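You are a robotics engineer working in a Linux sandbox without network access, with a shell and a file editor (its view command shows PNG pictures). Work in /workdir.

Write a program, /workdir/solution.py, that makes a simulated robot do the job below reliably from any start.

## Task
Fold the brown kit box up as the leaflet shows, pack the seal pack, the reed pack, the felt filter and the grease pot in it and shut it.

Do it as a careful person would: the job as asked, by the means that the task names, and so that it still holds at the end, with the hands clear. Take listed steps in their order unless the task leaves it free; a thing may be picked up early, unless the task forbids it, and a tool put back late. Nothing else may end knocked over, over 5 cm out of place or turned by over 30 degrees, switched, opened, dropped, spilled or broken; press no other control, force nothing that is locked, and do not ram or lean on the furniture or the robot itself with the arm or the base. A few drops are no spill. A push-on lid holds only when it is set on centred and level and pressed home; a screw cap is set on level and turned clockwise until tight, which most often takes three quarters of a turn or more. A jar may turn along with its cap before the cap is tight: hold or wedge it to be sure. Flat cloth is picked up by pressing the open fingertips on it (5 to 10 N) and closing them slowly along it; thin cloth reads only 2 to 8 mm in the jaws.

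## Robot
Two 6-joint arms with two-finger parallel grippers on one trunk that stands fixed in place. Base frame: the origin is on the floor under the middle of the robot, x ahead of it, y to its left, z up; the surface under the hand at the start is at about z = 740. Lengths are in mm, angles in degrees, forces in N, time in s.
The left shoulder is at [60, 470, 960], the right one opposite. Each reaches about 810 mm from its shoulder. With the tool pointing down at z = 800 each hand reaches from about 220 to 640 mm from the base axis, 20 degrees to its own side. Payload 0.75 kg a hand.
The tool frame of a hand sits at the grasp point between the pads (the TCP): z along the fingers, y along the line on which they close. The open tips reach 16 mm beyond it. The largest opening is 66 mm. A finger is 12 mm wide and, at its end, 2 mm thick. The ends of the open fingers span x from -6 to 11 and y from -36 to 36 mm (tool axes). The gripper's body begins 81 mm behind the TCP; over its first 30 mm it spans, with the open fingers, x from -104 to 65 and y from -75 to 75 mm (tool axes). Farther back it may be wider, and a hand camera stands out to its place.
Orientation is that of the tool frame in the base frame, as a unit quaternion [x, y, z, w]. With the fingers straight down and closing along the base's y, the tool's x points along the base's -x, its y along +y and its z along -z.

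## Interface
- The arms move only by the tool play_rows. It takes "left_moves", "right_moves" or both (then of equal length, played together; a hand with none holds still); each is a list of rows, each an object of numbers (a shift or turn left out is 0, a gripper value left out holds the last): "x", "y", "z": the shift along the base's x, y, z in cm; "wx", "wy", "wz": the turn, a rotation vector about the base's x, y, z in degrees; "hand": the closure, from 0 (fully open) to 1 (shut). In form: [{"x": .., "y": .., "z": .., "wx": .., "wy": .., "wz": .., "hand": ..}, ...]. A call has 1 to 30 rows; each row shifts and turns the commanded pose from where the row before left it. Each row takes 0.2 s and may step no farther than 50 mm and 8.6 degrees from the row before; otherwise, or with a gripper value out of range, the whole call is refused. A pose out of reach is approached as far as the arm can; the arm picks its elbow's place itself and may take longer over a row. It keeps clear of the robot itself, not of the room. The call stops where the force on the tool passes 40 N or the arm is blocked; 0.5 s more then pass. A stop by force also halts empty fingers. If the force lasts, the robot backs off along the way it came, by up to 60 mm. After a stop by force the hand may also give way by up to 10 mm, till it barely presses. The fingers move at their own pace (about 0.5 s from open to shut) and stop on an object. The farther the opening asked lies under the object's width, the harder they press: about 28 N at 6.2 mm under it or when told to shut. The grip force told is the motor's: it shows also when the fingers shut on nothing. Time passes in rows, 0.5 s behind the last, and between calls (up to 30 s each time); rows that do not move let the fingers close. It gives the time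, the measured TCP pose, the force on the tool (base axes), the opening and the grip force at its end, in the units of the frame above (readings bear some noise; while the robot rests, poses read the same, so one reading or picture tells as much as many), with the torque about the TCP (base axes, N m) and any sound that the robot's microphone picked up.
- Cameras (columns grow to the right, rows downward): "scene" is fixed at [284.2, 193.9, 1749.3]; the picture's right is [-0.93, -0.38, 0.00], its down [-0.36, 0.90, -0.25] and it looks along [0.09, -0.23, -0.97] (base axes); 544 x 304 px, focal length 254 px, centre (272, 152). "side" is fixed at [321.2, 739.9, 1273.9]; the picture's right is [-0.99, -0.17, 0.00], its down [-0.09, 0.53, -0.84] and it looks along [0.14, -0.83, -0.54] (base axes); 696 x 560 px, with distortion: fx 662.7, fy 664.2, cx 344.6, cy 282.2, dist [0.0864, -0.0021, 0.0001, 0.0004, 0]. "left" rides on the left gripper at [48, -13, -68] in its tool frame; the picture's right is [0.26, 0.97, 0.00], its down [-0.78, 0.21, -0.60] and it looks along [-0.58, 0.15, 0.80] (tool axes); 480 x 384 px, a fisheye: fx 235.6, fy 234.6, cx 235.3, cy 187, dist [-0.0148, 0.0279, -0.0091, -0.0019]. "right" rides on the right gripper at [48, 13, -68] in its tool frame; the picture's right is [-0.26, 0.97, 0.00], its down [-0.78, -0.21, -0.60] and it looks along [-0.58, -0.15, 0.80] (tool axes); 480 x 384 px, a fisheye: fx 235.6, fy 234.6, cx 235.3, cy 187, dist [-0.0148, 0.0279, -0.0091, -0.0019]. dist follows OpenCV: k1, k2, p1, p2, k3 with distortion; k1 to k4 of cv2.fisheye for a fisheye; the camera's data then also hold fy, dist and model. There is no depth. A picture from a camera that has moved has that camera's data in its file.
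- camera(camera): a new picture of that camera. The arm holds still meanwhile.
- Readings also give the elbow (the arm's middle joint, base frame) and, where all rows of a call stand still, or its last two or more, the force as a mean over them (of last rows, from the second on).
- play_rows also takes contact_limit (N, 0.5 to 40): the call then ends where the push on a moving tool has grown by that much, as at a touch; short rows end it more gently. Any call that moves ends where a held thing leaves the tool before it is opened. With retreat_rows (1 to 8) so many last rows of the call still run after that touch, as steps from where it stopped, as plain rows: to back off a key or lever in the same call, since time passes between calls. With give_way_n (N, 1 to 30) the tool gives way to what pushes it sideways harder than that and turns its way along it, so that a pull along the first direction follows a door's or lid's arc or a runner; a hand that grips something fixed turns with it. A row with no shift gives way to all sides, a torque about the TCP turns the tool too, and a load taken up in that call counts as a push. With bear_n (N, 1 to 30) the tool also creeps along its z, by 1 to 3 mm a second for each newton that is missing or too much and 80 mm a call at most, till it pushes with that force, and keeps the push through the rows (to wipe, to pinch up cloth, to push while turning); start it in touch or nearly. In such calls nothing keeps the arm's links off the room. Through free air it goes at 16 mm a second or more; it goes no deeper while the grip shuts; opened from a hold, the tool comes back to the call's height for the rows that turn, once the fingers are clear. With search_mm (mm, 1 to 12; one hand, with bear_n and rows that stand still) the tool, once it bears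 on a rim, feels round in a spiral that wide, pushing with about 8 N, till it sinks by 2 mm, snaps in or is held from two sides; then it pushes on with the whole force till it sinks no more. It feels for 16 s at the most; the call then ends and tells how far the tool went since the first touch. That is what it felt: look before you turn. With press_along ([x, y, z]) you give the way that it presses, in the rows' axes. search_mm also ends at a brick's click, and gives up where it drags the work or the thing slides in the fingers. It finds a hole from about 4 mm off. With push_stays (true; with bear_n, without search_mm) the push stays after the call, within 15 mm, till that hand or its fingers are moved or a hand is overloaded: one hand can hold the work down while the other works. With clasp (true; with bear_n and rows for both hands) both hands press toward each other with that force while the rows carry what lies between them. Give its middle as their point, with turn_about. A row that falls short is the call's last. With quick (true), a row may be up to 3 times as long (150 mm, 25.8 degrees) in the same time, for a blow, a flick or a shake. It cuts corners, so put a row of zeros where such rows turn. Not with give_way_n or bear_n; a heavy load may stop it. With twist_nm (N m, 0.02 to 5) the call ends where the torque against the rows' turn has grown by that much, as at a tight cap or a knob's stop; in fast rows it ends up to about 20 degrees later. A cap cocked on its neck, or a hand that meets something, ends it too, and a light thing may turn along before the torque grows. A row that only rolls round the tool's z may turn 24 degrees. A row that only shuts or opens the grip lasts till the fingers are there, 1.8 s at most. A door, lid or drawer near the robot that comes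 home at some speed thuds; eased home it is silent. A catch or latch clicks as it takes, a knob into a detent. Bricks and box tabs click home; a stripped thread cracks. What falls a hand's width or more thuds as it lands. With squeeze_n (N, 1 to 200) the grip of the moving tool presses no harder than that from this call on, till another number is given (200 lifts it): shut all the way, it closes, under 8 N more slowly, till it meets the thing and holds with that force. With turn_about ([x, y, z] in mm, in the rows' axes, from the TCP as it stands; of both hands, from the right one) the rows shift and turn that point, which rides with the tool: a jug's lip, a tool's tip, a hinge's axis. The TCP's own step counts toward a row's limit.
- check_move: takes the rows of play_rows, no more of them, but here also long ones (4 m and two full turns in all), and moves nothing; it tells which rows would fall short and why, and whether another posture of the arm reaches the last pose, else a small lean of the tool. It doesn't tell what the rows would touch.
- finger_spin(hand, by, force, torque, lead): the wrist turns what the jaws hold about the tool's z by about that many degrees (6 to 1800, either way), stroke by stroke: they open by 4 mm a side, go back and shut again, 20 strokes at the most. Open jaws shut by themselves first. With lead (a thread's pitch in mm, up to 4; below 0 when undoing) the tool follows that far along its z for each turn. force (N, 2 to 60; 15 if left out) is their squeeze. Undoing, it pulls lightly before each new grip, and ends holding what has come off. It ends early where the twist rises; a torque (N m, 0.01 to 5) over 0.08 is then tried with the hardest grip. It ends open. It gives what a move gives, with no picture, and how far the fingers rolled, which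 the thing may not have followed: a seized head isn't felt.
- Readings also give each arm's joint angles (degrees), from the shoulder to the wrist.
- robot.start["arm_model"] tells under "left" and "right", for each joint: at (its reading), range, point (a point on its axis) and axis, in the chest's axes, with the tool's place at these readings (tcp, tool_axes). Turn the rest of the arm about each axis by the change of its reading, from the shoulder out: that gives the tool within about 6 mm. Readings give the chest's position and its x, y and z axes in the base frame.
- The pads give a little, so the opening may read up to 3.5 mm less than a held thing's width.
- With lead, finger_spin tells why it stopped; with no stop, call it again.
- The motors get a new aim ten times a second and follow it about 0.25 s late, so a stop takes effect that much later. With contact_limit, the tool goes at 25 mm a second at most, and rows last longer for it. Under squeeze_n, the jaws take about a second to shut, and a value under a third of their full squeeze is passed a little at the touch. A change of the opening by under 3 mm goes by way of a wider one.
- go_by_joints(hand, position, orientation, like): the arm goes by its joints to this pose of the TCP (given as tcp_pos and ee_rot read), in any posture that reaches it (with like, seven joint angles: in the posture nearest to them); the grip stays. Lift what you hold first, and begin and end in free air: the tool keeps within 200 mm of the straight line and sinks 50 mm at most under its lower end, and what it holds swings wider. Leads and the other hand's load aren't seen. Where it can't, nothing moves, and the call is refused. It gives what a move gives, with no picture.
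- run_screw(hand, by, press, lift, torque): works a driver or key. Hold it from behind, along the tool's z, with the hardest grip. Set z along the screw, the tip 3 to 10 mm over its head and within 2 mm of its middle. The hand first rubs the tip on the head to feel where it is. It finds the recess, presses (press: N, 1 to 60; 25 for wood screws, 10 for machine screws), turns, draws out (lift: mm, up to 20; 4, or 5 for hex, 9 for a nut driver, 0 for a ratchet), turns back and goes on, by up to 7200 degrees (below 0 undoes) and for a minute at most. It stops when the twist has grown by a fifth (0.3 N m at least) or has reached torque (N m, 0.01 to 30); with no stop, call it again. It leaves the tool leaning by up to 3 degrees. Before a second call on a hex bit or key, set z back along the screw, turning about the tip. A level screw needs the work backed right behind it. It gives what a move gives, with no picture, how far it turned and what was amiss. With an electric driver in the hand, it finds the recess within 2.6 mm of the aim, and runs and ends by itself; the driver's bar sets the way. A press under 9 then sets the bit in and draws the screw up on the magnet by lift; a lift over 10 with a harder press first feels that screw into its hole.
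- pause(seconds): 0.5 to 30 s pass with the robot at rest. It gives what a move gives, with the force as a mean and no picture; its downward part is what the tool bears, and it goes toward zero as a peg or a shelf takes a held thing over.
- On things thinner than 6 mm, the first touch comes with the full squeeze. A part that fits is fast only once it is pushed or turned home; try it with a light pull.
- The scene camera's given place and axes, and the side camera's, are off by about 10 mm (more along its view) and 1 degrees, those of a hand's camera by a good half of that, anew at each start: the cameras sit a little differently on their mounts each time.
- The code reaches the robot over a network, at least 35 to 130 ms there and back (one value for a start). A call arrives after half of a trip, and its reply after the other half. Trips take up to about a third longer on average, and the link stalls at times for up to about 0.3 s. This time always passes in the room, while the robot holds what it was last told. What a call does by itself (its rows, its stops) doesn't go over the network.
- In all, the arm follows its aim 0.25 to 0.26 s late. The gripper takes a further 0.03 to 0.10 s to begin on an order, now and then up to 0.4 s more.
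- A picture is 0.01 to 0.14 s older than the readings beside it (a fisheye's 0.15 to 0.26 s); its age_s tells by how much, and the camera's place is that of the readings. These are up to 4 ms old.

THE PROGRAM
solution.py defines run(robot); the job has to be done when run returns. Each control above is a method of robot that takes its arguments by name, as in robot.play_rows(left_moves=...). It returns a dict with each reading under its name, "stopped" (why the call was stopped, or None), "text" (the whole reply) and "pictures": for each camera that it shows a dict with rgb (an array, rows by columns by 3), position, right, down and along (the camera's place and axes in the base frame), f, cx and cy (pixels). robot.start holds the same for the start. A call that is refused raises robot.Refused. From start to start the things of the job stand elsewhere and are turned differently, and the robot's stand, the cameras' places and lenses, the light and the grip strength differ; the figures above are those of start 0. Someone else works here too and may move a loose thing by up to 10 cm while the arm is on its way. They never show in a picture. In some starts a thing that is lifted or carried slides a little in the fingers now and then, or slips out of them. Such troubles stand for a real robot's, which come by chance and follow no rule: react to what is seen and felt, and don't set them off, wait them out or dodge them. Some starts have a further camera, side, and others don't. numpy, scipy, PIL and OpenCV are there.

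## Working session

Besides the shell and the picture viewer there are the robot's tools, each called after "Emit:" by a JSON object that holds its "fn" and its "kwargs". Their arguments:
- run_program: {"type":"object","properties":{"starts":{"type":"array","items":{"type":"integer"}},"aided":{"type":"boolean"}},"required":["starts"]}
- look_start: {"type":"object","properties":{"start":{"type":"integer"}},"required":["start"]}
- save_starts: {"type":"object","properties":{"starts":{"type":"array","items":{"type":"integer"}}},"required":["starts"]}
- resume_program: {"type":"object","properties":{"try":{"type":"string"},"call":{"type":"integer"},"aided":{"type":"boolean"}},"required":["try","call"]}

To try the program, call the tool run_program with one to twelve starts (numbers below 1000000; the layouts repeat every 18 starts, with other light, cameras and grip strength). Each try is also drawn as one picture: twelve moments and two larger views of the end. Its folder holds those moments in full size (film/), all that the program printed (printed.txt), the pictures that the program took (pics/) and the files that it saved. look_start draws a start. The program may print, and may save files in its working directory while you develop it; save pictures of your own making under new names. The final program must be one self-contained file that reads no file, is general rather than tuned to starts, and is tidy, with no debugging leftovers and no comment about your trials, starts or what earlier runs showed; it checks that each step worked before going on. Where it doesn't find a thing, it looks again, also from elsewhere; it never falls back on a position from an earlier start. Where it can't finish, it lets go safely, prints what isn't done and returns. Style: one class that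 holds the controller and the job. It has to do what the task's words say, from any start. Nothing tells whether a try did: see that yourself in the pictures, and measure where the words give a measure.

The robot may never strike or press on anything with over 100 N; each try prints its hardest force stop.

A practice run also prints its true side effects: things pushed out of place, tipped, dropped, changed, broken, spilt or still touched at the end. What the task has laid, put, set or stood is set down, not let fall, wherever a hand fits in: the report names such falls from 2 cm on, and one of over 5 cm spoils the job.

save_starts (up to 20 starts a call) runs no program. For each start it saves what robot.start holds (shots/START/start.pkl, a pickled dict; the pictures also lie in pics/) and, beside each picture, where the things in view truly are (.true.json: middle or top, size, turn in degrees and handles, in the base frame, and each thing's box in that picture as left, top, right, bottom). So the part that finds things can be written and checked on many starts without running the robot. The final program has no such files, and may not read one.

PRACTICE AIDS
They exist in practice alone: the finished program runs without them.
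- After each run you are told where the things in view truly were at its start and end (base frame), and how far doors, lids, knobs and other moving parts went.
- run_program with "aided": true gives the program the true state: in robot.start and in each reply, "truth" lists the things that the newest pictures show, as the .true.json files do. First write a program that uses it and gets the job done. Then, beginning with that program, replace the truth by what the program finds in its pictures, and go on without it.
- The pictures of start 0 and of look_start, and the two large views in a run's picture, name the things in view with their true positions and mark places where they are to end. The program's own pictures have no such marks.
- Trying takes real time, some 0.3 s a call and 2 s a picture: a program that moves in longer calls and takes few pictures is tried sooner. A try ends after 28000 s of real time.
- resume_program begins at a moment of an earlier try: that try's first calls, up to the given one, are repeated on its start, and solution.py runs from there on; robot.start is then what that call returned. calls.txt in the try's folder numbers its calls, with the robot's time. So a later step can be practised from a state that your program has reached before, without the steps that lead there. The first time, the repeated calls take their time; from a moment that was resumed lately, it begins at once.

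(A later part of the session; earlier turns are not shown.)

```bash
cd /workdir && sed -n 130,620p kit.py
```

```text
    return min(np.min(q - JOINT_MIN) - 4, np.min(JOINT_MAX - q) - 4, q[4] - 18)


def with_wrist_set(hand, tip, q):
    """Joint angles that bring the tips to a point while the wrist's joints stay as in q."""
    limits = np.minimum(JOINT_MIN + 5, q - 0.01)[:3], np.maximum(JOINT_MAX - 5, q + 0.01)[:3]
    return np.r_[least_squares(lambda arm: pose_at(hand, np.r_[arm, q[3:]]).tip - tip, q[:3], bounds=limits).x, q[3:]]


def moments(hand, q, push):
    """Moments about the joints (N m): of the arm's own weight, and of a force at the fingertips."""
    tcp, tool, elbow, wrist = forward(hand, q)
    shoulder, fore = SHOULDER[hand], about_z(q[0]) @ about_y(q[1] + q[2])
    axes = np.array([UP, fore[:, 1], fore[:, 1], fore[:, 2], (fore @ about_z(q[3]))[:, 1], tool[:, 2]])
    joints = np.array([shoulder, shoulder, elbow, wrist, wrist, wrist])
    weight = np.zeros(6)
    for mass, centre, n in ((0.79, shoulder + 0.68 * (elbow - shoulder), 2), (0.74, elbow + 0.62 * (wrist - elbow), 4),
                            (0.12, wrist + 45 * tool[:, 2], 5), (0.62, wrist + tool @ [-12, 0, 115], 6)):
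        lever = centre - joints[:n]
        weight[:n] += mass * 9.81e-3 * (lever[:, 0] * axes[:n, 1] - lever[:, 1] * axes[:n, 0])
    return weight, np.cross(axes, tcp + tool @ TIP - joints) @ push / 1000


def raised(pose, height, **changes):
    return pose._replace(tip=pose.tip + height * UP, **changes)


def clearance(pose, points):
    """How far the nearest of these points stays from the fingers, the rail and the cameras of a hand."""
    x, y, z = ((points - pose.tip) @ pose.axes + TIP).T
    back, side = TIP[2] - z, np.abs(y) - pose.gap / 2
    parts = ([np.abs(x - 2) - np.minimum(6 + 0.37 * back, 28), -side, side - np.minimum(2 + 0.41 * back, 23), -back],
             [np.abs(x) - 28, np.abs(y) - 75, z + 72], [x - 65, -x, np.abs(y) - 24, z + 65], [-104 - x, x, np.abs(y) - 24, z + 90])
    return min(np.max(part, axis=0).min() for part in parts)


# ---------------------------------------------------------------- the box
# Box frame: the origin is on the bench under the middle of the base, u runs across the box away from the robot,
# v towards the lid. A panel is given as it lies in the flat blank; its angle is 0 flat and 90 in the shut box.
CARD, TAB = 3.0, 2.5
Panel = namedtuple("Panel", "parent hinge out outline")


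def blank():
    def strip(half, near, far, far_half=None):
        return [(-half, near), (half, near), (far_half or half, far), (-(far_half or half), far)]

    inner = [(89.5, -141.2), (86, -193.5), (65, -193.5), (65, -196), (35, -196), (35, -193.5)]
    inner += [(-u, v) for u, v in inner[::-1]]
    panels = {
        "base": (None, (0, 0), (0, 1), strip(91.5, -81.5, 81.5)),
        "front wall": ("base", (0, -81.5), (0, -1), strip(91.5, -81.5, -134.6)),
        "wall top": ("front wall", (0, -134.6), (0, -1), strip(89.5, -134.6, -141.2)),
        "inner wall": ("wall top", (0, -141.2), (0, -1), inner),
        "back wall": ("base", (0, 81.5), (0, 1), strip(91.5, 81.5, 134.7)),
        "lid": ("back wall", (0, 134.7), (0, 1), strip(87, 134.7, 287.7)),
        "flap": ("lid", (0, 287.7), (0, 1), strip(82, 287.7, 333, 70)),
    }
    ear = [(93.5, 78.2), (143, 78.2), (143, 118), (133.5, 138.2), (93.5, 138.2)]
    wing = [(87, 281), (87, 140), (105, 149), (120, 167), (132, 190), (132, 264)]
    side = [(91.5, -78.2), (91.5, 78.2), (144.5, 78.2), (144.5, -78.2)]
    for name, s in SIDES.items():
        panels[f"{name} side"] = ("base", (91.5 * s, 0), (s, 0), np.multiply(side, (s, 1)))
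        panels[f"{name} wing"] = ("lid", (87 * s, 0), (s, 0), np.multiply(wing, (s, 1)))
        for end, t in ENDS.items():
            panels[f"{name} {end} ear"] = (f"{name} side", (0, 78.2 * t), (0, t), np.multiply(ear, (s, t)))
    return {name: Panel(parent, np.array([*hinge, CARD / 2]), np.array([*out, 0.0]), np.array(outline, float))
            for name, (parent, hinge, out, outline) in panels.items()}


SIDES, ENDS = {"far": 1, "near": -1}, {"front": -1, "back": 1}
PANELS = blank()


def width(name):
    """From a panel's crease to the middle of its free edge."""
    panel = PANELS[name]
    return np.max((panel.outline - panel.hinge[:2]) @ panel.out[:2]) - (TAB if name == "inner wall" else 0)


def crease_angle(name, angles):
    """The inner wall's angle runs up to 180, and the wall top's crease takes the first part of it."""
    top = min(90, 0.85 * angles.get("inner wall", 0.0))
    return top if name == "wall top" else angles.get(name, 0.0) - top * (name == "inner wall")


def folded(name, angles):
    """Turn and shift that take a panel from the flat blank to its place at these crease angles."""
    panel = PANELS[name]
    if panel.parent is None:
        return np.eye(3), np.zeros(3)
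    turn, shift = folded(panel.parent, angles)
    fold = turned(np.cross(panel.out, UP) * crease_angle(name, angles))
    return turn @ fold, shift + turn @ (panel.hinge - fold @ panel.hinge)


def on_panel(name, angles, out, along=0.0, off=0.0):
    """The point `out` from a panel's crease, at `along` in the crease's direction, `off` its outer face."""
    panel = PANELS[name]
    turn, shift = folded(name, angles)
    return turn @ (panel.hinge + out * panel.out + along * np.abs(panel.out[[1, 0, 2]]) - (off + CARD / 2) * UP) + shift


def rim(outline):
    """Points round a panel on both its faces, and beside each a second one a little farther round."""
    points = []
    for a, b in zip(outline, np.roll(outline, -1, axis=0)):
        for p in np.linspace(a, b, 1 + int(np.linalg.norm(b - a) / 6), endpoint=False):
            points.append([[[*(p + ahead * unit(b - a)), z] for ahead in (0, 1)] for z in (0, CARD)])
    return np.array(points)


RIMS = {name: rim(panel.outline) for name, panel in PANELS.items()}
RIM_ENDS = np.cumsum([len(points) for points in RIMS.values()])[:-1]


@lru_cache(64)
def box_shape(angles):
    frames = {name: folded(name, dict(angles)) for name in RIMS}
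    return np.concatenate([RIMS[name] @ turn.T + shift for name, (turn, shift) in frames.items()])


# ---------------------------------------------------------------- the things to pack
Thing = namedtuple("Thing", "colour length width height slot")
THINGS = {"seal pack": Thing("blue", 58, 54, 20, (28, -26)), "reed pack": Thing("green", 62, 34, 18, (-40, -26)),
          "felt filter": Thing("white", 41.5, 41.5, 20, (-40, 40)), "grease pot": Thing("red", 37.5, 37.5, 21, (20, 40))}


def is_round(thing):
    return thing.length == thing.width


def thing_points(thing, place, floor=0.0):
    """Points round the foot and the top of a thing at (x, y, yaw)."""
    ring = np.c_[cos(np.arange(0, 360, 15)), sin(np.arange(0, 360, 15)), np.zeros(24)]
    if not is_round(thing):
        ring /= np.abs(ring).max(axis=1, keepdims=True)
    foot = ring * [thing.length / 2, thing.width / 2, 0] @ about_z(place[2]).T + [*place[:2], BENCH + floor]
    return np.concatenate([foot, foot + thing.height * UP])


# ---------------------------------------------------------------- pictures
BENCH_TINT = np.array([-0.42, -0.23])  # logarithms of red and of blue over green
BENCH_GRID = np.stack([*np.mgrid[220:820:2, -700:700:2], np.full((300, 700), BENCH)], -1)


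def colours(rgb):
    """Masks of the colours on the bench, with the camera's cast taken out."""
    smooth = cv2.GaussianBlur(rgb.astype(np.float32), (0, 0), 0.8) + 4
    tint = np.log(smooth[..., [0, 2]] / smooth[..., [1]])
    bench = (np.linalg.norm(tint - BENCH_TINT, axis=2) < 0.2) & (smooth[..., 1] > 40)
    level = smooth.max(axis=2) / (np.median(smooth[bench, 1]) if bench.sum() > 500 else 100)
    if bench.sum() > 500:
        tint -= np.median(tint[bench], axis=0) - BENCH_TINT
    red, blue, lit = tint[..., 0], tint[..., 1], level > 0.3
    return {"bench": lit & (red < -0.22) & (red > -0.62) & (blue < -0.08) & (blue > -0.4),
            "card": lit & (red > 0.04) & (red < 0.55) & (blue < -0.15) & (red - blue > 0.3),
            "white": (level > 1.0) & (np.abs(red) < 0.2) & (np.abs(blue) < 0.15),
            "blue": lit & (blue > 0.2) & (red < -0.15),
            "green": lit & (red + blue < -0.92) & (blue < -0.3) & (red < -0.4),
            "red": lit & (red > 0.55) & (blue > -0.35),
            "warmth": smooth[..., 0] - 0.6 * smooth[..., 1]}


def project(view, points):
    """Pixels of points in the base frame."""
    lens, (x, y, z) = view.lens, np.moveaxis((points - view.place) @ view.axes, -1, 0)
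    if lens.get("model") == "fisheye":
        radius = np.hypot(x, y) + 1e-9
        angle = np.minimum(np.arctan2(radius, z), 1.6)
        gain = angle * np.polyval([*lens["dist"][::-1], 1], angle**2) / radius
    else:
        k1, k2, _, _, k3 = lens.get("dist", np.zeros(5))
        z = np.maximum(z, 10)
        gain = np.polyval([k3, k2, k1, 1], np.minimum((x * x + y * y) / z**2, 1.5)) / z
    return np.stack([lens["f"] * gain * x + lens["cx"], lens.get("fy", lens["f"]) * gain * y + lens["cy"]], -1) - 0.5


def cover(view, polygons):
    """Mask of what these polygons of pixels cover."""
    mask = np.zeros(view.card.shape, np.uint8)
    for polygon in polygons:
        cv2.fillPoly(mask, [np.round(polygon * 16).astype(np.int32)], 1, shift=4)
    return mask.view(bool)


def sample(image, pixels):
    return map_coordinates(image.astype(np.float32), [pixels[..., 1], pixels[..., 0]], order=1)


def box_cover(view, points):
    pixels = project(view, points[:, :, 0])
    return cover(view, np.split(pixels[:, 0], RIM_ENDS) + np.split(pixels[:, 1], RIM_ENDS))


def box_edges(view, points, radius):
    """The rim points that stand against the bench, and where the picture has that edge, within `radius` pixels."""
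    mask, pixels = box_cover(view, points), project(view, points)
    normal = (pixels[:, 0, 1] - pixels[:, 0, 0]) @ [[0, 1], [-1, 0]]
    normal /= np.linalg.norm(normal, axis=1, keepdims=True) + 1e-9
    index, normal = np.tile(np.arange(len(points)), 2), np.concatenate([normal, -normal])
    face = np.argmax(np.einsum("nfk,nk->nf", pixels[index, :, 0], normal), axis=1)
    at = pixels[index, face, 0]
    outer = np.all([sample(mask, at + d * normal) < 0.3 for d in (1.6, 3, 5)], axis=0)
    outer &= sample(mask, at - 4 * normal) > 0.7
    index, face, normal, at = index[outer], face[outer], normal[outer], at[outer]
    steps = np.arange(-radius - 5, radius + 5.1, 0.5)
    card, bench, warmth = (sample(image, at[:, None] + normal[:, None] * steps[:, None])
                           for image in (view.card, view.bench, view.warmth))
    k, fall = np.arange(10, len(steps) - 10), np.roll(warmth, 2, axis=1) - np.roll(warmth, -2, axis=1)
    strength = np.maximum(card[:, k - 5], card[:, k - 9]) * np.minimum(bench[:, k + 7], bench[:, k + 10]) * fall[:, k]
    strength *= np.exp(-(steps[k] / radius) ** 2 / 2)
    near = k[np.argmax(strength, axis=1), None] + np.arange(-4, 5)
    weight = np.take_along_axis(fall, near, axis=1)
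    weight = np.maximum(weight - 0.4 * weight.max(axis=1, keepdims=True), 1e-6)
    found, target = strength.max(axis=1) > 6, at + normal * np.average(steps[near], 1, weight)[:, None]
    return index[found], face[found], normal[found], target[found]


def edge_misses(view, points, edges):
    index, face, normal, target = edges
    return np.sum((project(view, points[index, face, 0]) - target) * normal, axis=1)


def climb(score, start, steps, rounds):
    """Change one number at a time while the score grows, in steps that halve from round to round."""
    best, top = np.array(start, float), score(np.array(start, float))
    for size in 0.5 ** np.arange(rounds):
        moved = True
        while moved:
            moved = False
            for step in np.concatenate([np.diag(steps), -np.diag(steps)]) * size:
                while (value := score(best + step)) > top:
                    best, top, moved = best + step, value, True
    return best, top


def softened(misses, scale):
    """Misses whose squares grow only slowly beyond `scale`."""
    return np.sign(misses) * scale * np.sqrt(np.log1p((misses / scale) ** 2))


def filled(view, mask):
    """The patches of a mask together with the print and the labels that they enclose, wholly or in part."""
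    mask = cv2.morphologyEx(mask.astype(np.uint8), cv2.MORPH_CLOSE, np.ones((3, 3)))
    patches = cv2.findContours(mask, cv2.RETR_LIST, cv2.CHAIN_APPROX_SIMPLE)[0]
    inside = cover(view, [cv2.convexHull(patch)[:, 0] for patch in patches])
    count, labels = cv2.connectedComponents(view.white.astype(np.uint8))
    enclosed = np.bincount(labels[inside], minlength=count) > 0.25 * np.bincount(labels.ravel())
    return inside | enclosed[labels] & view.white


def thing_evidence(view, thing):
    """How much each pixel speaks for belonging to a thing: 1 for its own colour, -1 for bench and card."""
    patches = {colour: filled(view, getattr(view, colour)) for colour in ("blue", "green", "red")}
    # where a green rim blurs into its white label, it has the colour of the bench
    blurred = cv2.dilate((patches["green"] & view.white).astype(np.uint8), np.ones((7, 7))) > 0
    ground = (view.bench | view.card) & ~(blurred | view.green)
    coloured = np.any(list(patches.values()), axis=0)
    own = patches[thing.colour] if thing.colour in patches else filled(view, view.white & ~coloured) & ~coloured
    return np.select([ground, own, coloured, view.white], [-1, 1, -0.5, 0.4], 0)


def thing_cover(view, thing, place, floor=0.0):
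    return cover(view, [cv2.convexHull(project(view, thing_points(thing, place, floor)).astype(np.float32))[:, 0]])


def spot(view, thing):
    """The places where a picture shows this thing, each with a figure for how well it shows there."""
    evidence, found = thing_evidence(view, thing), []
    plan = sample(evidence == 1, project(view, BENCH_GRID + thing.height * UP)) > 0.5
    _, _, sizes, middles = cv2.connectedComponentsWithStats(plan.astype(np.uint8))
    for column, row in middles[(sizes[:, 4] > 60) & (sizes[:, 4] < 1800)].astype(int):
        fits = [climb(lambda place: evidence[thing_cover(view, thing, place)].sum(), [*BENCH_GRID[row, column, :2], yaw],
                      [8, 8, 0 if is_round(thing) else 16], 5) for yaw in ([0] if is_round(thing) else [0, 45, 90, 135])]
        place, match = max(fits, key=lambda fit: fit[1])
        inside = thing_cover(view, thing, place)
        distance = cv2.distanceTransform((~inside).astype(np.uint8), cv2.DIST_L2, 3)
        around = evidence[(distance > 1.5) & (distance < 2.5 + np.sqrt(inside.sum()) / 8)]
        if match > max(80, 0.6 * inside.sum()) and np.mean(around == 1) < 0.15 and np.mean(around == -1) > 0.35:
            found.append((match * (match / inside.sum() * np.mean(around == -1)) ** 4, place))
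    return found


# ---------------------------------------------------------------- the job
# Where each hand looks at the blank from: x, y towards its own side, height, lean ahead and inward, roll.
SURVEY = [(440, 170, 150, 10, 12, -150), (400, 200, 110, 0, 0, -70), (380, 230, 200, 0, 0, 0), (430, 180, 100, -15, 45, 0),
          (370, 60, 120, -5, 12, 10), (440, 150, 70, 0, 10, 40), (330, 40, 130, 0, 20, 90), (430, -70, 130, 12, 33, 90),
          (520, 90, 110, 0, 33, 85)]
# Where a hand looks for a thing from: x, y, lean ahead.
LOOKOUTS = [(x, y, lean) for x, lean in ((310, 0), (440, 14), (560, 30)) for y in (-450, -270, -90, 90, 270, 450)]

# Where the box is to stand: x, y towards the lid's side, and how far the lid is turned away from the robot.
FOR_SIDE = {"far": (420, -55, 0), "near": (445, -50, 0)}
FOR_FRONT, FOR_LID, FOR_PACKING = (436, -52, 0), (430, -65, 0), (375, 0, 90)

# Heights through which a fingertip takes the edge of a flat panel; it starts slowly so as not to slip off.
RISE = 5.5 * (1.045 ** np.arange(60) - 1)

# Stages of rolling the inner wall in: v and z of the outer fingertip, lean, opening, push inward and push down.
ROLL = [(-83, 38, 37, 26, 6, 14), (-83, 30, 30, 44, 4, 6), (-83, 28, 20, 37, 4, 6), (-83, 25, 12, 29, 4, 5), (-83, 19, 4, 22, 3, 3)]


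class Setback(Exception):
    """A step did not go as it should."""


class KitBoxJob:
    def __init__(self, robot):
        self.robot, self.reading = robot, robot.start
        self.arms = {hand: SimpleNamespace(offset=np.zeros(6)) for hand in HANDS}
        for hand in HANDS:
            self.adopt(hand)
        self.mounts = {}
        for camera, picture in robot.start["pictures"].items():
            origin, axes = forward(camera, self.joints(camera))[:2] if camera in HANDS else (np.zeros(3), np.eye(3))
            self.mounts[camera] = SimpleNamespace(
                place=axes.T @ (picture["position"] - origin), error=np.zeros(6),
                axes=axes.T @ np.array([picture["right"], picture["down"], picture["along"]]).T)
        self.lid_side, self.place = 1, np.array([440.0, 0, 0])  # 1: at yaw 0 the lid is towards the left arm
        self.angles = {name: 0.0 for name in PANELS if name not in ("base", "wall top")}
        self.folding = {}  # the angles that the fold in hand is to leave
        self.places, self.heard, self.carrying = {}, "", None

    # ------------------------------------------------------------ the job
    def steps(self):
        return [("find the flat box", self.calibrate), ("make room on the bench", self.make_room),
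                ("fold up one side", self.fold_side), ("fold up the other side", self.fold_side),
                *[(f"turn in the {side} front ear", partial(self.fold_ear, "front", side)) for side in SIDES],
                ("roll the front wall in", self.fold_front),
                *[(f"turn in the {side} back ear", partial(self.fold_ear, "back", side)) for side in SIDES],
                *[(f"fold the {side} wing", partial(self.fold_wing, side)) for side in SIDES],
                ("fold the flap", self.fold_flap), ("raise the back wall", self.fold_back),
                *[(f"pack the {name}", partial(self.pack, name)) for name in THINGS],
                ("check the packing", self.check_packing), ("shut the lid", self.shut)]

    def run(self):
        steps = self.steps()
        while steps and self.attempt(*steps[0]):
            steps.pop(0)
        self.attempt("take the hands away", self.home)
        print("Not done: " + ", ".join(what for what, _ in steps) if steps else "The box is folded, packed and shut.")

    def attempt(self, what, step):
        for _ in range(7):
            try:
                step()
                self.folding = {}
                return True
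            except (Setback, self.robot.Refused) as trouble:
                print(f"Trying to {what}: {trouble}")
                self.recover()
        return False

    def recover(self):
        """Put down what is carried, let go of the card and see how the box now stands."""
        for action in (self.put_back, self.let_go, self.look_at_box):
            try:
                action()
            except (Setback, self.robot.Refused) as trouble:
                print(f"While letting go: {trouble}")

    def let_go(self):
        for hand in HANDS:
            now = self.aimed(hand)
            if now.tip[2] < BENCH + 150:
                now = Pose(now.tip, now.axes, 35 if 0.5 < self.measured(hand).gap < 25 else now.gap)
                self.go(hand, now, now, now, now._replace(tip=now.tip - 30 * now.axes[:, 2]), squeeze_n=200)

    # ------------------------------------------------------------ moving the arms
    def joints(self, hand):
        q = np.array(self.reading[f"{hand}_joint angles"])[[0, 1, 3, 4, 5, 6]]
        return q * [-1, 1, 1, -1, 1, -1] if hand == "left" else q

    def measured(self, hand):
        return pose_at(hand, self.joints(hand) + self.arms[hand].offset, self.reading[f"{hand}_opening"])

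    def aimed(self, hand):
        arm = self.arms[hand]
        return pose_at(hand, arm.aim + arm.offset, arm.gap)._replace(push=arm.push)

    def adopt(self, hand):
        """Take the measured pose as the aim, as the robot does at the start and after a stop."""
        arm, q = self.arms[hand], self.joints(hand)
        arm.aim, arm.drift, arm.gap, arm.push = q, np.zeros(6), self.reading[f"{hand}_opening"], np.zeros(3)
        arm.command = self.resting_command(hand)

    def resting_command(self, hand):
        self.arms[hand].anchored = False
        q = self.joints(hand)
        return (*forward(hand, q - SAG * moments(hand, q, np.zeros(3))[0])[:2], self.reading[f"{hand}_opening"])

    def command(self, hand, aim, gap, push):
        """The TCP, axes and opening to ask for so that the joints get to `aim` against their sag and friction."""
        arm, (weight, effort) = self.arms[hand], moments(hand, aim, push)
        arm.drift = np.clip(arm.drift + (aim - arm.aim) / 0.15, -1, 1)
        arm.aim, arm.gap, arm.push = aim, gap, push
        drag = arm.drift * (DRAG + DRAG_PER_LOAD * np.abs(effort - weight))
        return (*forward(hand, aim + GIVE * effort - SAG * weight + drag)[:2], gap)

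    def leeway(self, hand, pose):
        return spare(inverse(hand, pose) - self.arms[hand].offset)

    def rows(self, commands):
        """The rows from the hands' last commands to these, as many as their limits call for."""
        steps = {hand: np.r_[(tcp - self.arms[hand].command[0]) / 10, turn_between(self.arms[hand].command[1], axes)]
                 for hand, (tcp, axes, _) in commands.items()}
        count = 1 + int(max(max(np.linalg.norm(s[:3]) / 4.5, np.linalg.norm(s[3:]) / 8.4) for s in steps.values()))
        rows = {}
        for hand, (tcp, axes, gap) in commands.items():
            arm, row = self.arms[hand], dict(zip(("x", "y", "z", "wx", "wy", "wz"), (steps[hand] / count).tolist()))
            if abs(gap - arm.command[2]) > 3.2 or gap == 0 != arm.command[2]:
                row["hand"] = float(np.clip(1 - gap / OPEN, 0, 1))
            arm.command = tcp, axes, gap if "hand" in row else arm.command[2]
            rows[f"{hand}_moves"] = row
        return [rows] * count

    def play(self, tracks, **options):
        """Play a list of (joint angles, gap, push) for each hand."""
        for hand, track in tracks.items():
            if any(np.any(q < JOINT_MIN + 2) or np.any(q > JOINT_MAX - 2) for q, _, _ in track):
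                raise Setback(f"the {hand} arm cannot reach")
        plan = [{hand: self.command(hand, *step) for hand, step in zip(tracks, steps)} for steps in zip(*tracks.values())]
        while plan:
            idle = {hand: arm.command for hand, arm in self.arms.items()}
            rows, left = [], []
            while plan and len(rows) < 27:
                new = self.rows(plan[0])
                rows, left, plan = rows + new, left + [plan] * len(new), plan[1:]
            self.reading = self.robot.play_rows(**{key: [row[key] for row in rows] for key in rows[0]}, **options)
            self.heard += self.reading["text"]
            stopped = self.reading["stopped"]
            if stopped and "left the tool" in stopped and not self.carrying:
                # card that folds between the fingers is taken for a thing that slips out of them
                row = re.search(r"row (\d+)", self.reading["text"])
                plan = [{**idle, **commands} for commands in left[min(int(row[1]), len(left) - 1) if row else -1]]
                for hand, arm in self.arms.items():
                    arm.command = self.resting_command(hand)
            elif stopped or "out of reach" in self.reading["text"]:
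                for hand in HANDS:
                    self.adopt(hand)
                raise Setback(f"a move was stopped: {stopped}")

    def move(self, paths, step=20.0, turn=6.0, **options):
        """Move hands in straight lines through their lists of poses, by at most `step` and `turn` a row."""
        last, tracks = {hand: self.aimed(hand) for hand in paths}, {hand: [] for hand in paths}
        for goals in zip(*paths.values()):
            legs = {hand: (goal.tip - last[hand].tip, turn_between(last[hand].axes, goal.axes))
                    for hand, goal in zip(paths, goals)}
            count = 1 + int(max(max(np.linalg.norm(d) / step, np.linalg.norm(w) / turn) for d, w in legs.values()))
            for (hand, (d, w)), goal in zip(legs.items(), goals):
                for t in np.arange(1, count + 1) / count:
                    pose = Pose(last[hand].tip + t * d, turned(t * w) @ last[hand].axes, goal.gap)
                    push = last[hand].push + t * (goal.push - last[hand].push)
                    tracks[hand].append((inverse(hand, pose) - self.arms[hand].offset, goal.gap, push))
                last[hand] = goal
        self.play(tracks, **options)

    def go(self, hand, *poses, **options):
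        self.move({hand: poses}, **options)

    def swing(self, goals):
        """Take hands through free air to new poses: the tips go straight, the wrists turn the way their joints allow."""
        tracks, ends = {}, {hand: inverse(hand, goal) - self.arms[hand].offset for hand, goal in goals.items()}
        count = 2 + int(max(max(np.linalg.norm(goals[hand].tip - self.aimed(hand).tip) / 30,
                                np.linalg.norm(ends[hand] - self.arms[hand].aim) / 4.5) for hand in goals))
        for hand, goal in goals.items():
            arm = self.arms[hand]
            way = list(zip(np.linspace(self.aimed(hand).tip, goal.tip, count + 1)[1:],
                           np.linspace(arm.aim, ends[hand], count + 1)[1:] + arm.offset))
            joints = [inverse(hand, Pose(tip, forward(hand, q)[1], 0)) for tip, q in way]
            if min(spare(q - arm.offset) for q in joints) < -1:
                joints = [with_wrist_set(hand, tip, q) for tip, q in way]
            tracks[hand] = [(q - arm.offset, goal.gap, goal.push) for q in joints]
        self.play(tracks)

    def anchor(self, hand):
        """Give the robot the command anew as a whole pose, so that rows start from a known one."""
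        tcp, axes, _ = self.arms[hand].command
        self.arms[hand].anchored = True
        self.reading = self.robot.go_by_joints(hand=hand, position=tcp.tolist(),
                                               orientation=Rotation.from_matrix(axes).as_quat().tolist())

    def wait(self, seconds):
        self.reading = self.robot.pause(seconds=seconds)
        self.heard += self.reading["text"]

    def rise(self, hand, height=90):
        """Ease off any push, then go straight up."""
        now = self.aimed(hand)
        poses = [raised(now, 2 * (1 - t), push=now.push * t) for t in (0.66, 0.33, 0)] if now.push.any() else []
```

```bash
cd /workdir && sed -n 620,1060p kit.py
```

```text
        poses = [raised(now, 2 * (1 - t), push=now.push * t) for t in (0.66, 0.33, 0)] if now.push.any() else []
        for level in (min(height, 90), height):
            if now.tip[2] < BENCH + level - 5:
                now = within_reach(hand, Pose(np.r_[now.tip[:2], BENCH + level], now.axes, now.gap))
                poses.append(now)
        if poses:
            self.go(hand, *poses)
        if not self.arms[hand].anchored:
            self.anchor(hand)

    def travel(self, hand, goal, height=90):
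        """Go to a pose from above."""
        self.rise(hand, height)
        self.swing({hand: within_reach(hand, raised(goal, max(0, BENCH + height - goal.tip[2])))})
        if goal.tip[2] < BENCH + height:
            self.go(hand, goal)

    def home(self):
        for hand in HANDS:
            self.rise(hand, 220)
        self.swing({hand: home_pose(hand) for hand in HANDS})

    # ------------------------------------------------------------ places on the box
    @property
    def hand(self):
        """The hands at the two ends of the box."""
        return dict(zip(("back", "front"), list(HANDS)[::self.lid_side]))

    def frame(self, place=None):
        x, y, yaw = self.place if place is None else place
        return np.array([x, y, BENCH]), about_z(yaw) * [1, self.lid_side, 1]

    def local(self, point):
        origin, axes = self.frame()
        return (point - origin) @ axes

    def station(self, x, y, turn):
        return np.array([x, y * self.lid_side, -turn * self.lid_side], float)

    def pose(self, point, fingers, camera, gap=0.0, finger=None, push=(0, 0, 0), place=None):
        """A pose from box coordinates: the tips' middle is at `point`, or else the tip that lies towards `finger`."""
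        origin, axes = self.frame(place)
        tip, tool = bench_pose(origin * [1, 1, 0] + axes @ point, axes @ fingers, axes @ camera, gap)[:2]
        if finger is not None:
            tip = tip - tool[:, 1] * gap / 2 * np.sign(tool[:, 1] @ axes @ finger)
        return Pose(tip, tool, gap, axes @ push)

    def box_points(self, place=None, angles=None):
        origin, axes = self.frame(place)
        return box_shape(tuple({**self.angles, **(angles or {})}.items())) @ axes.T + origin

    # ------------------------------------------------------------ looking
    def view(self, camera):
        picture = self.robot.camera(camera=camera)["pictures"][camera]
        return self.seen(camera, picture, self.joints(camera) if camera in HANDS else None)

    def seen(self, camera, picture, joints):
        view = SimpleNamespace(camera=camera, lens=picture, joints=joints, **colours(picture["rgb"]))
        view.evidence = view.card.astype(np.int8) - (view.bench | view.white)
        return self.placed(view)

    def placed(self, view):
        """Give a view its camera's place and axes, by what is known of the errors of joints and mounts."""
        mount, origin, axes = self.mounts[view.camera], np.zeros(3), np.eye(3)
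        if view.joints is not None:
            origin, axes = forward(view.camera, view.joints + self.arms[view.camera].offset)[:2]
        view.place = origin + axes @ (mount.place + mount.axes @ mount.error[:3])
        view.axes = axes @ mount.axes @ turned(mount.error[3:])
        return view

    def box_match(self, views, place, angles=None):
        """Pixels of card less pixels of bench that the box would cover."""
        points = self.box_points(place, angles)
        return sum(float(view.evidence[box_cover(view, points)].sum()) for view in views)

    def box_shows(self, views):
        covered = sum(box_cover(view, self.box_points()).sum() for view in views)
        return self.box_match(views, self.place) > 0.45 * covered

    def find_blank(self, views):
        fits = []
        for self.lid_side in (1, -1):
            fits += [(*climb(partial(self.box_match, views), [440, y, 0], [32, 32, 12], 5), self.lid_side) for y in (-90, 90)]
        self.place, _, self.lid_side = max(fits, key=lambda fit: fit[1])
        return self.box_shows(views)

    def calibrate(self):
        self.home()
        self.wait(0.5)
        views = [self.view(camera) for camera in ("scene", *HANDS)]
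        from_above = self.find_blank(views[:1])
        views += self.survey()
        if from_above:
            self.check_unmoved()
        elif not self.find_blank(views):
            raise Setback("the flat box is not to be seen")
        self.fit_errors(views)
        for name in THINGS:
            self.note(name, views[1:])

    def survey(self):
        views, middle = [], np.clip(self.place[1] + 70 * self.lid_side, -150, 150)
        for hand, s in HANDS.items():
            for x, y, z, ahead, inward, camera in SURVEY:
                pose = bench_pose([x, s * y + middle * (1 if s * middle > 0 else 0.4), z], leaning(ahead, -s * inward),
                                  [-cos(camera), -s * sin(camera), 0], OPEN)
                self.swing({hand: within_reach(hand, pose)})
                self.wait(0.5)
                views.append(self.view(hand))
            self.home()
        return views

    def fit_errors(self, views):
        """Find the errors of the joints' readings and of the cameras' mounts from views of the flat blank."""
        def apply(x):
            for i, hand in enumerate(HANDS):
                self.arms[hand].offset, self.mounts[hand].error = x[12 * i:12 * i + 12].reshape(2, 6).copy()
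            self.mounts["scene"].error, self.place = x[24:30].copy(), x[30:].copy()
            for view in views:
                self.placed(view)

        usual = np.r_[[2, 0.5, 0.7, 4, 1.5, 4, 4, 4, 7, 0.5, 0.5, 0.5] * 2, 8, 8, 14, 0.8, 0.8, 0.8, 30, 30, 5]
        misses = self.fit_edges(views, apply, np.r_[np.zeros(30), self.place], usual, (40, 24, 12, 6, 3, 3))
        if len(misses) < 60 * len(views) or np.median(misses) > 0.6:
            raise Setback("the pictures of the flat box do not agree")

    def fit_edges(self, views, apply, start, usual, radii):
        """Adjust the numbers that `apply` sets till the box's outline lies on the edges in the pictures."""
        def misses(x):
            apply(x)
            points = self.box_points()
            return np.concatenate([edge_misses(view, points, found) for view, found in zip(views, edges)])

        best = start
        for radius in radii:
            apply(best)
            edges = [box_edges(view, self.box_points(), radius) for view in views]
            best = least_squares(lambda x: np.r_[softened(misses(x), radius / 4), 2.5 * (x - start) / usual], best,
                                 x_scale=usual, max_nfev=8).x
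        return np.abs(misses(best))

    def look_at_box(self):
        """Stand back and find the box's place and the angles of its creases."""
        for x, y, z in ((-45, 185, 220), (-10, 130, 280)):
            origin, axes = self.frame()
            middle = (origin + 40 * axes[:, 1]) * [1, 1, 0]
            for height in (90, z):
                for hand in sorted(HANDS, key=lambda hand: -self.aimed(hand).tip[2]):
                    self.rise(hand, min(height, self.box_points()[..., 2].max() - BENCH + 40))
            self.swing({hand: within_reach(hand, bench_pose(middle + [x, s * y, z], leaning(0, -8 * s), -U, 0))
                        for hand, s in HANDS.items()})
            self.wait(1.0)
            if self.track([self.view(camera) for camera in ("scene", *HANDS)]):
                return
        raise Setback("the box is not to be seen")

    def track(self, views):
        def apply(x):
            self.place, self.angles = x[:3].copy(), dict(zip(self.angles, x[3:]))

        def match(x):
            doubt = 4 * np.abs(x[3:] - after) + 50 * np.maximum(np.minimum(2 * after, 0) - x[3:], 0)
            return self.box_match(views, x[:3], dict(zip(expected, x[3:]))) - doubt.sum()

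        known, expected = np.r_[self.place, list(self.angles.values())], self.folding
        before, after = np.array([self.angles[name] for name in expected]), np.array(list(expected.values()), float)
        fits = [climb(match, np.r_[self.place, after + t * (before - after)], np.r_[8, 8, 3, [12] * len(after)], 3)
                for t in ((0, 0.5, 1) if expected else (0,))]
        best = max(fits, key=lambda fit: fit[1])[0]
        start = np.r_[best[:3], list({**self.angles, **dict(zip(expected, best[3:]))}.values())]
        misses = self.fit_edges(views, apply, start, np.r_[20, 20, 5, [2.0] * len(self.angles)], (8, 4, 3))
        if len(misses) > 50 and np.median(misses) < 1.2 and self.box_shows(views):
            return True
        apply(known)
        return False

    def check_unmoved(self):
        """A glance from above before a hand comes down: someone else may have moved the box."""
        match = partial(self.box_match, [self.view("scene")])
        place, best = climb(match, self.place, [16, 16, 4], 3)
        if np.linalg.norm(place[:2] - self.place[:2]) > 12 and match(self.place) < 0.97 * best:
            self.place = place
            raise Setback("the box has been moved")

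    def check_fold(self, slack):
        self.look_at_box()
        for name, angle in self.folding.items():
            if angle > 0 and self.angles[name] < angle - slack:
                raise Setback(f"the {name} stands at {self.angles[name]:.0f} degrees")

    # ------------------------------------------------------------ holding and moving the box
    def hold(self, hand, u, v, fingers, camera, newtons=26, towards=np.zeros(3)):
        """Press the shut fingertips on flat card, and brace them `towards` where the other hand is to push from."""
        pose = within_reach(hand, self.pose([u, v, 5], fingers, camera, push=7 * towards - newtons * UP))
        self.travel(hand, raised(pose, 70, push=np.zeros(3)))
        self.check_unmoved()
        self.go(hand, *[pose._replace(push=-newtons * t * UP) for t in np.linspace(0, 1, 5)], pose, step=9)

    def steady(self, newtons=18):
        """The front hand rests the backs of its fingers on the front wall."""
        hand, pose = self.hand["front"], self.pose([0, -58, 51], leaning(0, 56), -U)
        self.travel(hand, raised(pose, 35))
        self.check_unmoved()
        self.go(hand, *[pose._replace(push=-newtons * t * UP) for t in np.linspace(0, 1, 4)], step=9)

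    def handles(self):
        """The ways in which a hand can take the box by an upright wall."""
        if self.clicked:
            return [(self.hand["front"], partial(self.pose, [0, -78, 25], leaning(0, 0), -U))]
        return [(self.hand[end], partial(self.pose, [92 * s, 20 * t, 25], leaning(0, -28 * t), -t * V))
                for side, s in SIDES.items() for end, t in ENDS.items() if self.angles[f"{side} side"] > 70]

    def bring_box(self, station, tolerance=(8, 12, 3)):
        """Slide the box to a station, or as near to it as a hand can take it."""
        def progress(handle):
            hand, at = handle
            return np.cumprod([self.leeway(hand, at(place=place)) > 0 and clearance(at(place=place), STAND) > 4 for place in way]).sum()

        for _ in range(3):
            way = np.linspace(self.place, self.station(*station), 11)
            handle = max(self.handles(), key=progress, default=None)
            if np.all(np.abs(way[-1] - way[0]) < tolerance) or not handle or progress(handle) < 3:
                return
            (hand, at), goal = handle, way[progress(handle) - 1]
            other = "left" if hand == "right" else "right"
            self.travel(other, home_pose(other), 220)
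            self.travel(hand, raised(at(40), 50))
            self.check_unmoved()
            self.go(hand, at(40), at(40), at(0), at(0), at(0))
            self.place = goal
            self.go(hand, at(0), step=8, turn=2)
            self.go(hand, at(0), at(40), at(40), at(40))
            self.look_at_box()

    # ------------------------------------------------------------ folding
    def at_edge(self, name, along, fingers, camera, angle=0.0, strut=0.0, lift=0.0, below=0.0, beyond=0.0):
        """Open jaws whose outer fingertip meets a panel's free edge, pushing along the panel and across it.

        `fingers` lists their direction at the start and, if that is another, once the panel is upright.
        """
        out = PANELS[name].out
        radial, normal = out * cos(angle) + UP * sin(angle), UP * cos(angle) - out * sin(angle)
        point = on_panel(name, {name: angle}, width(name), along) - below * (UP if angle < 90 else radial)
        way = fingers[0] + np.interp(angle, [30, 90], [0, 1]) * (fingers[-1] - fingers[0])
        return self.pose(point + beyond * out + UP, way, camera, OPEN, out, lift * normal - strut * radial)

    def lag(self, hand):
        return self.local(self.measured(hand).tip) - self.local(self.aimed(hand).tip)

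    def engage(self, hand, at, preload):
        """Feel for the bench with the outer fingertip and slide it against the panel's edge. Gives the height felt."""
        self.go(hand, at(below=-12, beyond=8), at(beyond=8), at(beyond=8, lift=-5), step=7)
        height = np.clip(self.lag(hand)[2] - 0.5, -1, 3)
        pushes = (3, -9), (3, -9), (preload / 2, -9), (preload, -2)
        self.go(hand, at(below=-height - 1, beyond=8), *[at(0, *push, below=2 - height) for push in pushes], step=3.5)
        return height

    def prise(self, hand, name, at, upto, preload=16):
        """Break a flat panel's crease by lifting its edge with the friction of the fingertip, again if that slips off."""
        self.travel(hand, at(below=-25, beyond=8))
        for overlap in (2, 3, 4):
            at = partial(at, beyond=-overlap)
            height = self.engage(hand, at, preload)
            self.go(hand, *[at(a, preload, min(5, a / 2), -height) for a in np.degrees(RISE / width(name)) if a < upto], step=9)
            caught = self.lag(hand) @ PANELS[name].out > -0.5 * preload
            self.go(hand, at(upto, preload / 2), at(upto), at(below=-width(name) * sin(upto), beyond=10))
            if caught:
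                return

    def fold_up(self, hand, name, at, upto, press, dwell, prised=30):
        """Sweep a panel over with the outer finger and hold it there."""
        start = self.angles[name] - 30
        if start < 7:
            self.prise(hand, name, at, prised)
            self.engage(hand, at, 13)
        else:
            self.travel(hand, at(start, below=-25, beyond=8))
        self.go(hand, *[at(a, np.interp(a, [30, 70], [13, 0]), 4, np.interp(a, [7, 50], [6, 12]))
                        for a in np.linspace(7, 70, 12) if a > start],
                *[at(a, 0, np.interp(a, [upto - 23, upto], [4, press]), 12) for a in np.linspace(70, upto, 12)], step=9)
        self.wait(dwell)
        self.go(hand, at(upto, below=12), at(0.8 * upto, below=12), at(0.55 * upto, below=10, beyond=4),
                at(0.55 * upto, below=-35, beyond=15), step=15)

    def fold_side(self):
        """Fold up a side that is still down, by the hand that has most room for it."""
        def edge(side, end):
            s, t = SIDES[side], ENDS[end]
            skew = about_z(6 * s * t)
            return partial(self.at_edge, f"{side} side", 42 * t, [skew @ leaning(-7 * s, -30 * t)], skew @ V * -t)

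        def room(way):
            poses = [edge(*way)(angle, beyond=10) for angle in (0, 150)]
            return min(min(3 * self.leeway(self.hand[way[1]], pose), clearance(pose, STAND) - 15) for pose in poses)

        sides = [side for side in SIDES if self.angles[f"{side} side"] < 78]
        if sides:
            self.bring_box(FOR_SIDE[sides[0]])
            side, end = max(((side, end) for side in sides for end in ENDS), key=room)
            t = ENDS[end]
            self.hold(self.hand["back" if end == "front" else "front"], 0, 0, leaning(8, 30 * t), t * V, towards=SIDES[side] * U)
            self.folding = {f"{side} side": 91, f"{side} front ear": -30, f"{side} back ear": -30}
            self.fold_up(self.hand[end], f"{side} side", edge(side, end), upto=153, press=20, dwell=20)
            self.check_fold(12)

    def fold_ear(self, end, side):
        """Take an ear between the jaws and turn it about its crease."""
        hand, s, t, name = self.hand[end], SIDES[side], ENDS[end], f"{side} {end} ear"

        def at(angle, gap, push=0.0, upright=88):
            point = partial(on_panel, name, {name: angle, f"{side} side": upright}, along=118 * s)
            grip = point(44, off=-1.5)
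            camera = (point(0, off=-1.5) - grip) * [-s, -s, 0]
            return within_reach(hand, self.pose(grip, leaning(0, -4 * t), camera, gap, push=push * (point(44, off=-2.5) - grip)))

        if end == "front":
            self.bring_box(FOR_FRONT, (18, 20, 4))
            self.hold(self.hand["back"], 0, 100, leaning(8, -30), -V, 15)
        else:
            self.bring_box(FOR_LID)
            self.steady()
        self.folding, start = {name: 85}, np.clip(self.angles[name] - 12, -22, 60)
        self.travel(hand, at(start, 60))
        self.go(hand, *[at(a, 12, 1.5) for a in np.linspace(start, 142, 12)], at(142, 5, 2), step=12, turn=7)
        self.wait(15)
        # turning the ear tips the side outward, so the ear is pulled down to stand it up again
        self.go(hand, at(120, 12), at(95, 12), *[at(92, 0)] * 4, *[at(92, 0, upright=95)] * 4, *[at(88, 30, upright=92)] * 3)
        self.check_fold(20)

    def behind(self, name, angles, reach, under=0.0, off=0.0, push=1.5, lean=50.0, gap=0.0):
        """The inner fingertip at a panel's outer face, `reach` from its crease and `under` farther along the finger's back."""
        point, out = partial(on_panel, name, angles, reach), PANELS[name].out
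        slope = max(sum(angles.values()), 90 - lean + FLARE)
        return self.pose(point() + off * out - under * (UP * sin(slope) + out * cos(slope)), leaning(0, -lean * out[1]), -U,
                         gap, -out, point(off=-push) - point())

    def fold_front(self):
        """Stand the front wall up, roll the inner wall over the ears and press its tabs into their slots."""
        if not self.clicked:
            self.bring_box(FOR_FRONT, (18, 20, 4))
            if self.angles["front wall"] < 15 and on_panel("inner wall", self.angles, width("inner wall"))[2] < 16:
                self.bend_inner_wall()
            self.hold(self.hand["back"], 0, 52, leaning(8, -33), -V, towards=-V)
            self.folding = {"front wall": 90, "inner wall": 178}
            self.roll_front()
            self.hook_tabs()
        self.check_fold(18)
        if not self.clicked:
            self.steady(26)
            self.wait(3)
            self.check_fold(18)
        if not self.clicked:
            raise Setback("the tabs did not click")

    @property
    def clicked(self):
        return self.heard.count("click") >= 2

    def bend_inner_wall(self):
        """Bend the inner wall up so far that the fingers get under it."""
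        self.hold(self.hand["back"], 0, 52, leaning(8, -33), -V, towards=-V)
        self.folding = {"front wall": 0, "inner wall": 34}
        at = partial(self.at_edge, "inner wall", 0, [leaning(0, 9), leaning(0, 15)], -U)
        self.fold_up(self.hand["front"], "inner wall", at, upto=75, press=4, dwell=2, prised=45)
        self.check_fold(20)

    def raise_front(self):
        """Get the shut fingers under the inner wall and lift it till the front wall stands."""
        def at(wall, off=0.0):
            return self.behind("inner wall", {"front wall": wall, "inner wall": min(self.angles["inner wall"], 45)},
                               width("inner wall"), min(24, 8 + wall), off, 2, lean=48, gap=np.interp(wall, [30, 50], [0, 25]))

        hand, start = self.hand["front"], max(self.angles["front wall"], 0)
        self.travel(hand, at(start, off=40))
        self.go(hand, *[at(wall) for wall in np.linspace(start, 84, 16)], step=10)

    def bend_wall_top(self):
        """Of the two creases of the wall's top, the first one gives only if the fingertip presses close to them."""
        def at(angle, push, inward):
            pose = self.behind("inner wall", {"front wall": 90, "inner wall": angle}, 9, push=push,
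                               lean=np.interp(angle, [25, 100], [48, 38]), gap=25)
            return pose._replace(push=pose.push + inward * self.frame()[1] @ V)

        stages = (20, 3, 0), (25, 14, 0), (60, 19, 0), (100, 22, 6)
        self.go(self.hand["front"], *[at(*stage) for stage in between(stages)], step=5)
        self.wait(15)

    def roll_front(self):
        """The outer fingertip keeps the front wall upright while the inner one rolls the inner wall over."""
        def at(v, z, lean, gap, inward, down):
            return self.pose([0, v, z], leaning(0, lean), -U, gap, -V, inward * V - down * UP)

        hand = self.hand["front"]
        if self.angles["front wall"] < 35:
            self.raise_front()
        else:
            self.travel(hand, at(-160, 38, 48, 25, 0, 0))
            self.go(hand, at(-88, 44, 48, 25, 3, 0), step=8)
        self.bend_wall_top()
        self.go(hand, *[at(*stage) for stage in between(ROLL)], step=8)

    def hook_tabs(self):
        """Pinch the two walls together, then ease the grip and stroke downward, which takes the tabs into their slots."""
        def at(z, gap, lift=0.0):
            return self.pose([0, max(-83 + gap / 2, -78), z], leaning(0, -2), -U, gap, push=lift * UP)

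        hand = self.hand["front"]
        for _ in range(5):
            self.go(hand, *[at(9, 21)] * 6, *[at(14, 0, 4)] * 8)
            if self.measured(hand).gap < 9.3:
                break
        for squeeze in (8, 4):
            if not self.clicked and self.measured(hand).tip[2] > BENCH + 8:
                self.go(hand, *[at(7, 0, -min(2 * row, 16)) for row in range(18)], squeeze_n=squeeze)
        self.go(hand, at(7, 0), *[at(7, 0)._replace(gap=36)] * 3, squeeze_n=200)

    def fold_wing(self, side):
        s, name = SIDES[side], f"{side} wing"
        self.bring_box(FOR_LID)
        self.travel(self.hand["back"], self.pose([100 * s, 300, 90], leaning(0, -18), -V, OPEN))
        self.hold(self.hand["front"], -20 * s, 174, leaning(12, 32), V, towards=s * U)
        at = partial(self.at_edge, name, 227, [leaning(-7 * s, -18 - 7 * s), leaning(-7 * s, -22 - 3 * s)], -V)
        self.folding = {name: 98}  # a wing has to lean inward to pass the side
        self.fold_up(self.hand["back"], name, at, upto=166, press=10, dwell=20)
        self.check_fold(7)

    def fold_flap(self):
        self.bring_box(FOR_LID)
        self.travel(self.hand["back"], self.pose([0, 330, 90], leaning(0, -20), -V, OPEN))
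        self.hold(self.hand["front"], 5, 192, leaning(14, 33), V, towards=V)
        at = partial(self.at_edge, "flap", 0, [leaning(0, -9), leaning(0, -20)], -U)
        self.folding = {"flap": 60}
        self.fold_up(self.hand["back"], "flap", at, upto=125, press=7, dwell=1)
        self.check_fold(15)

    def fold_back(self):
        self.bring_box(FOR_LID)
        self.steady()
        self.folding = {"back wall": 41, "lid": 0}
        if self.angles["back wall"] < 15:
            self.lift_lid()
```

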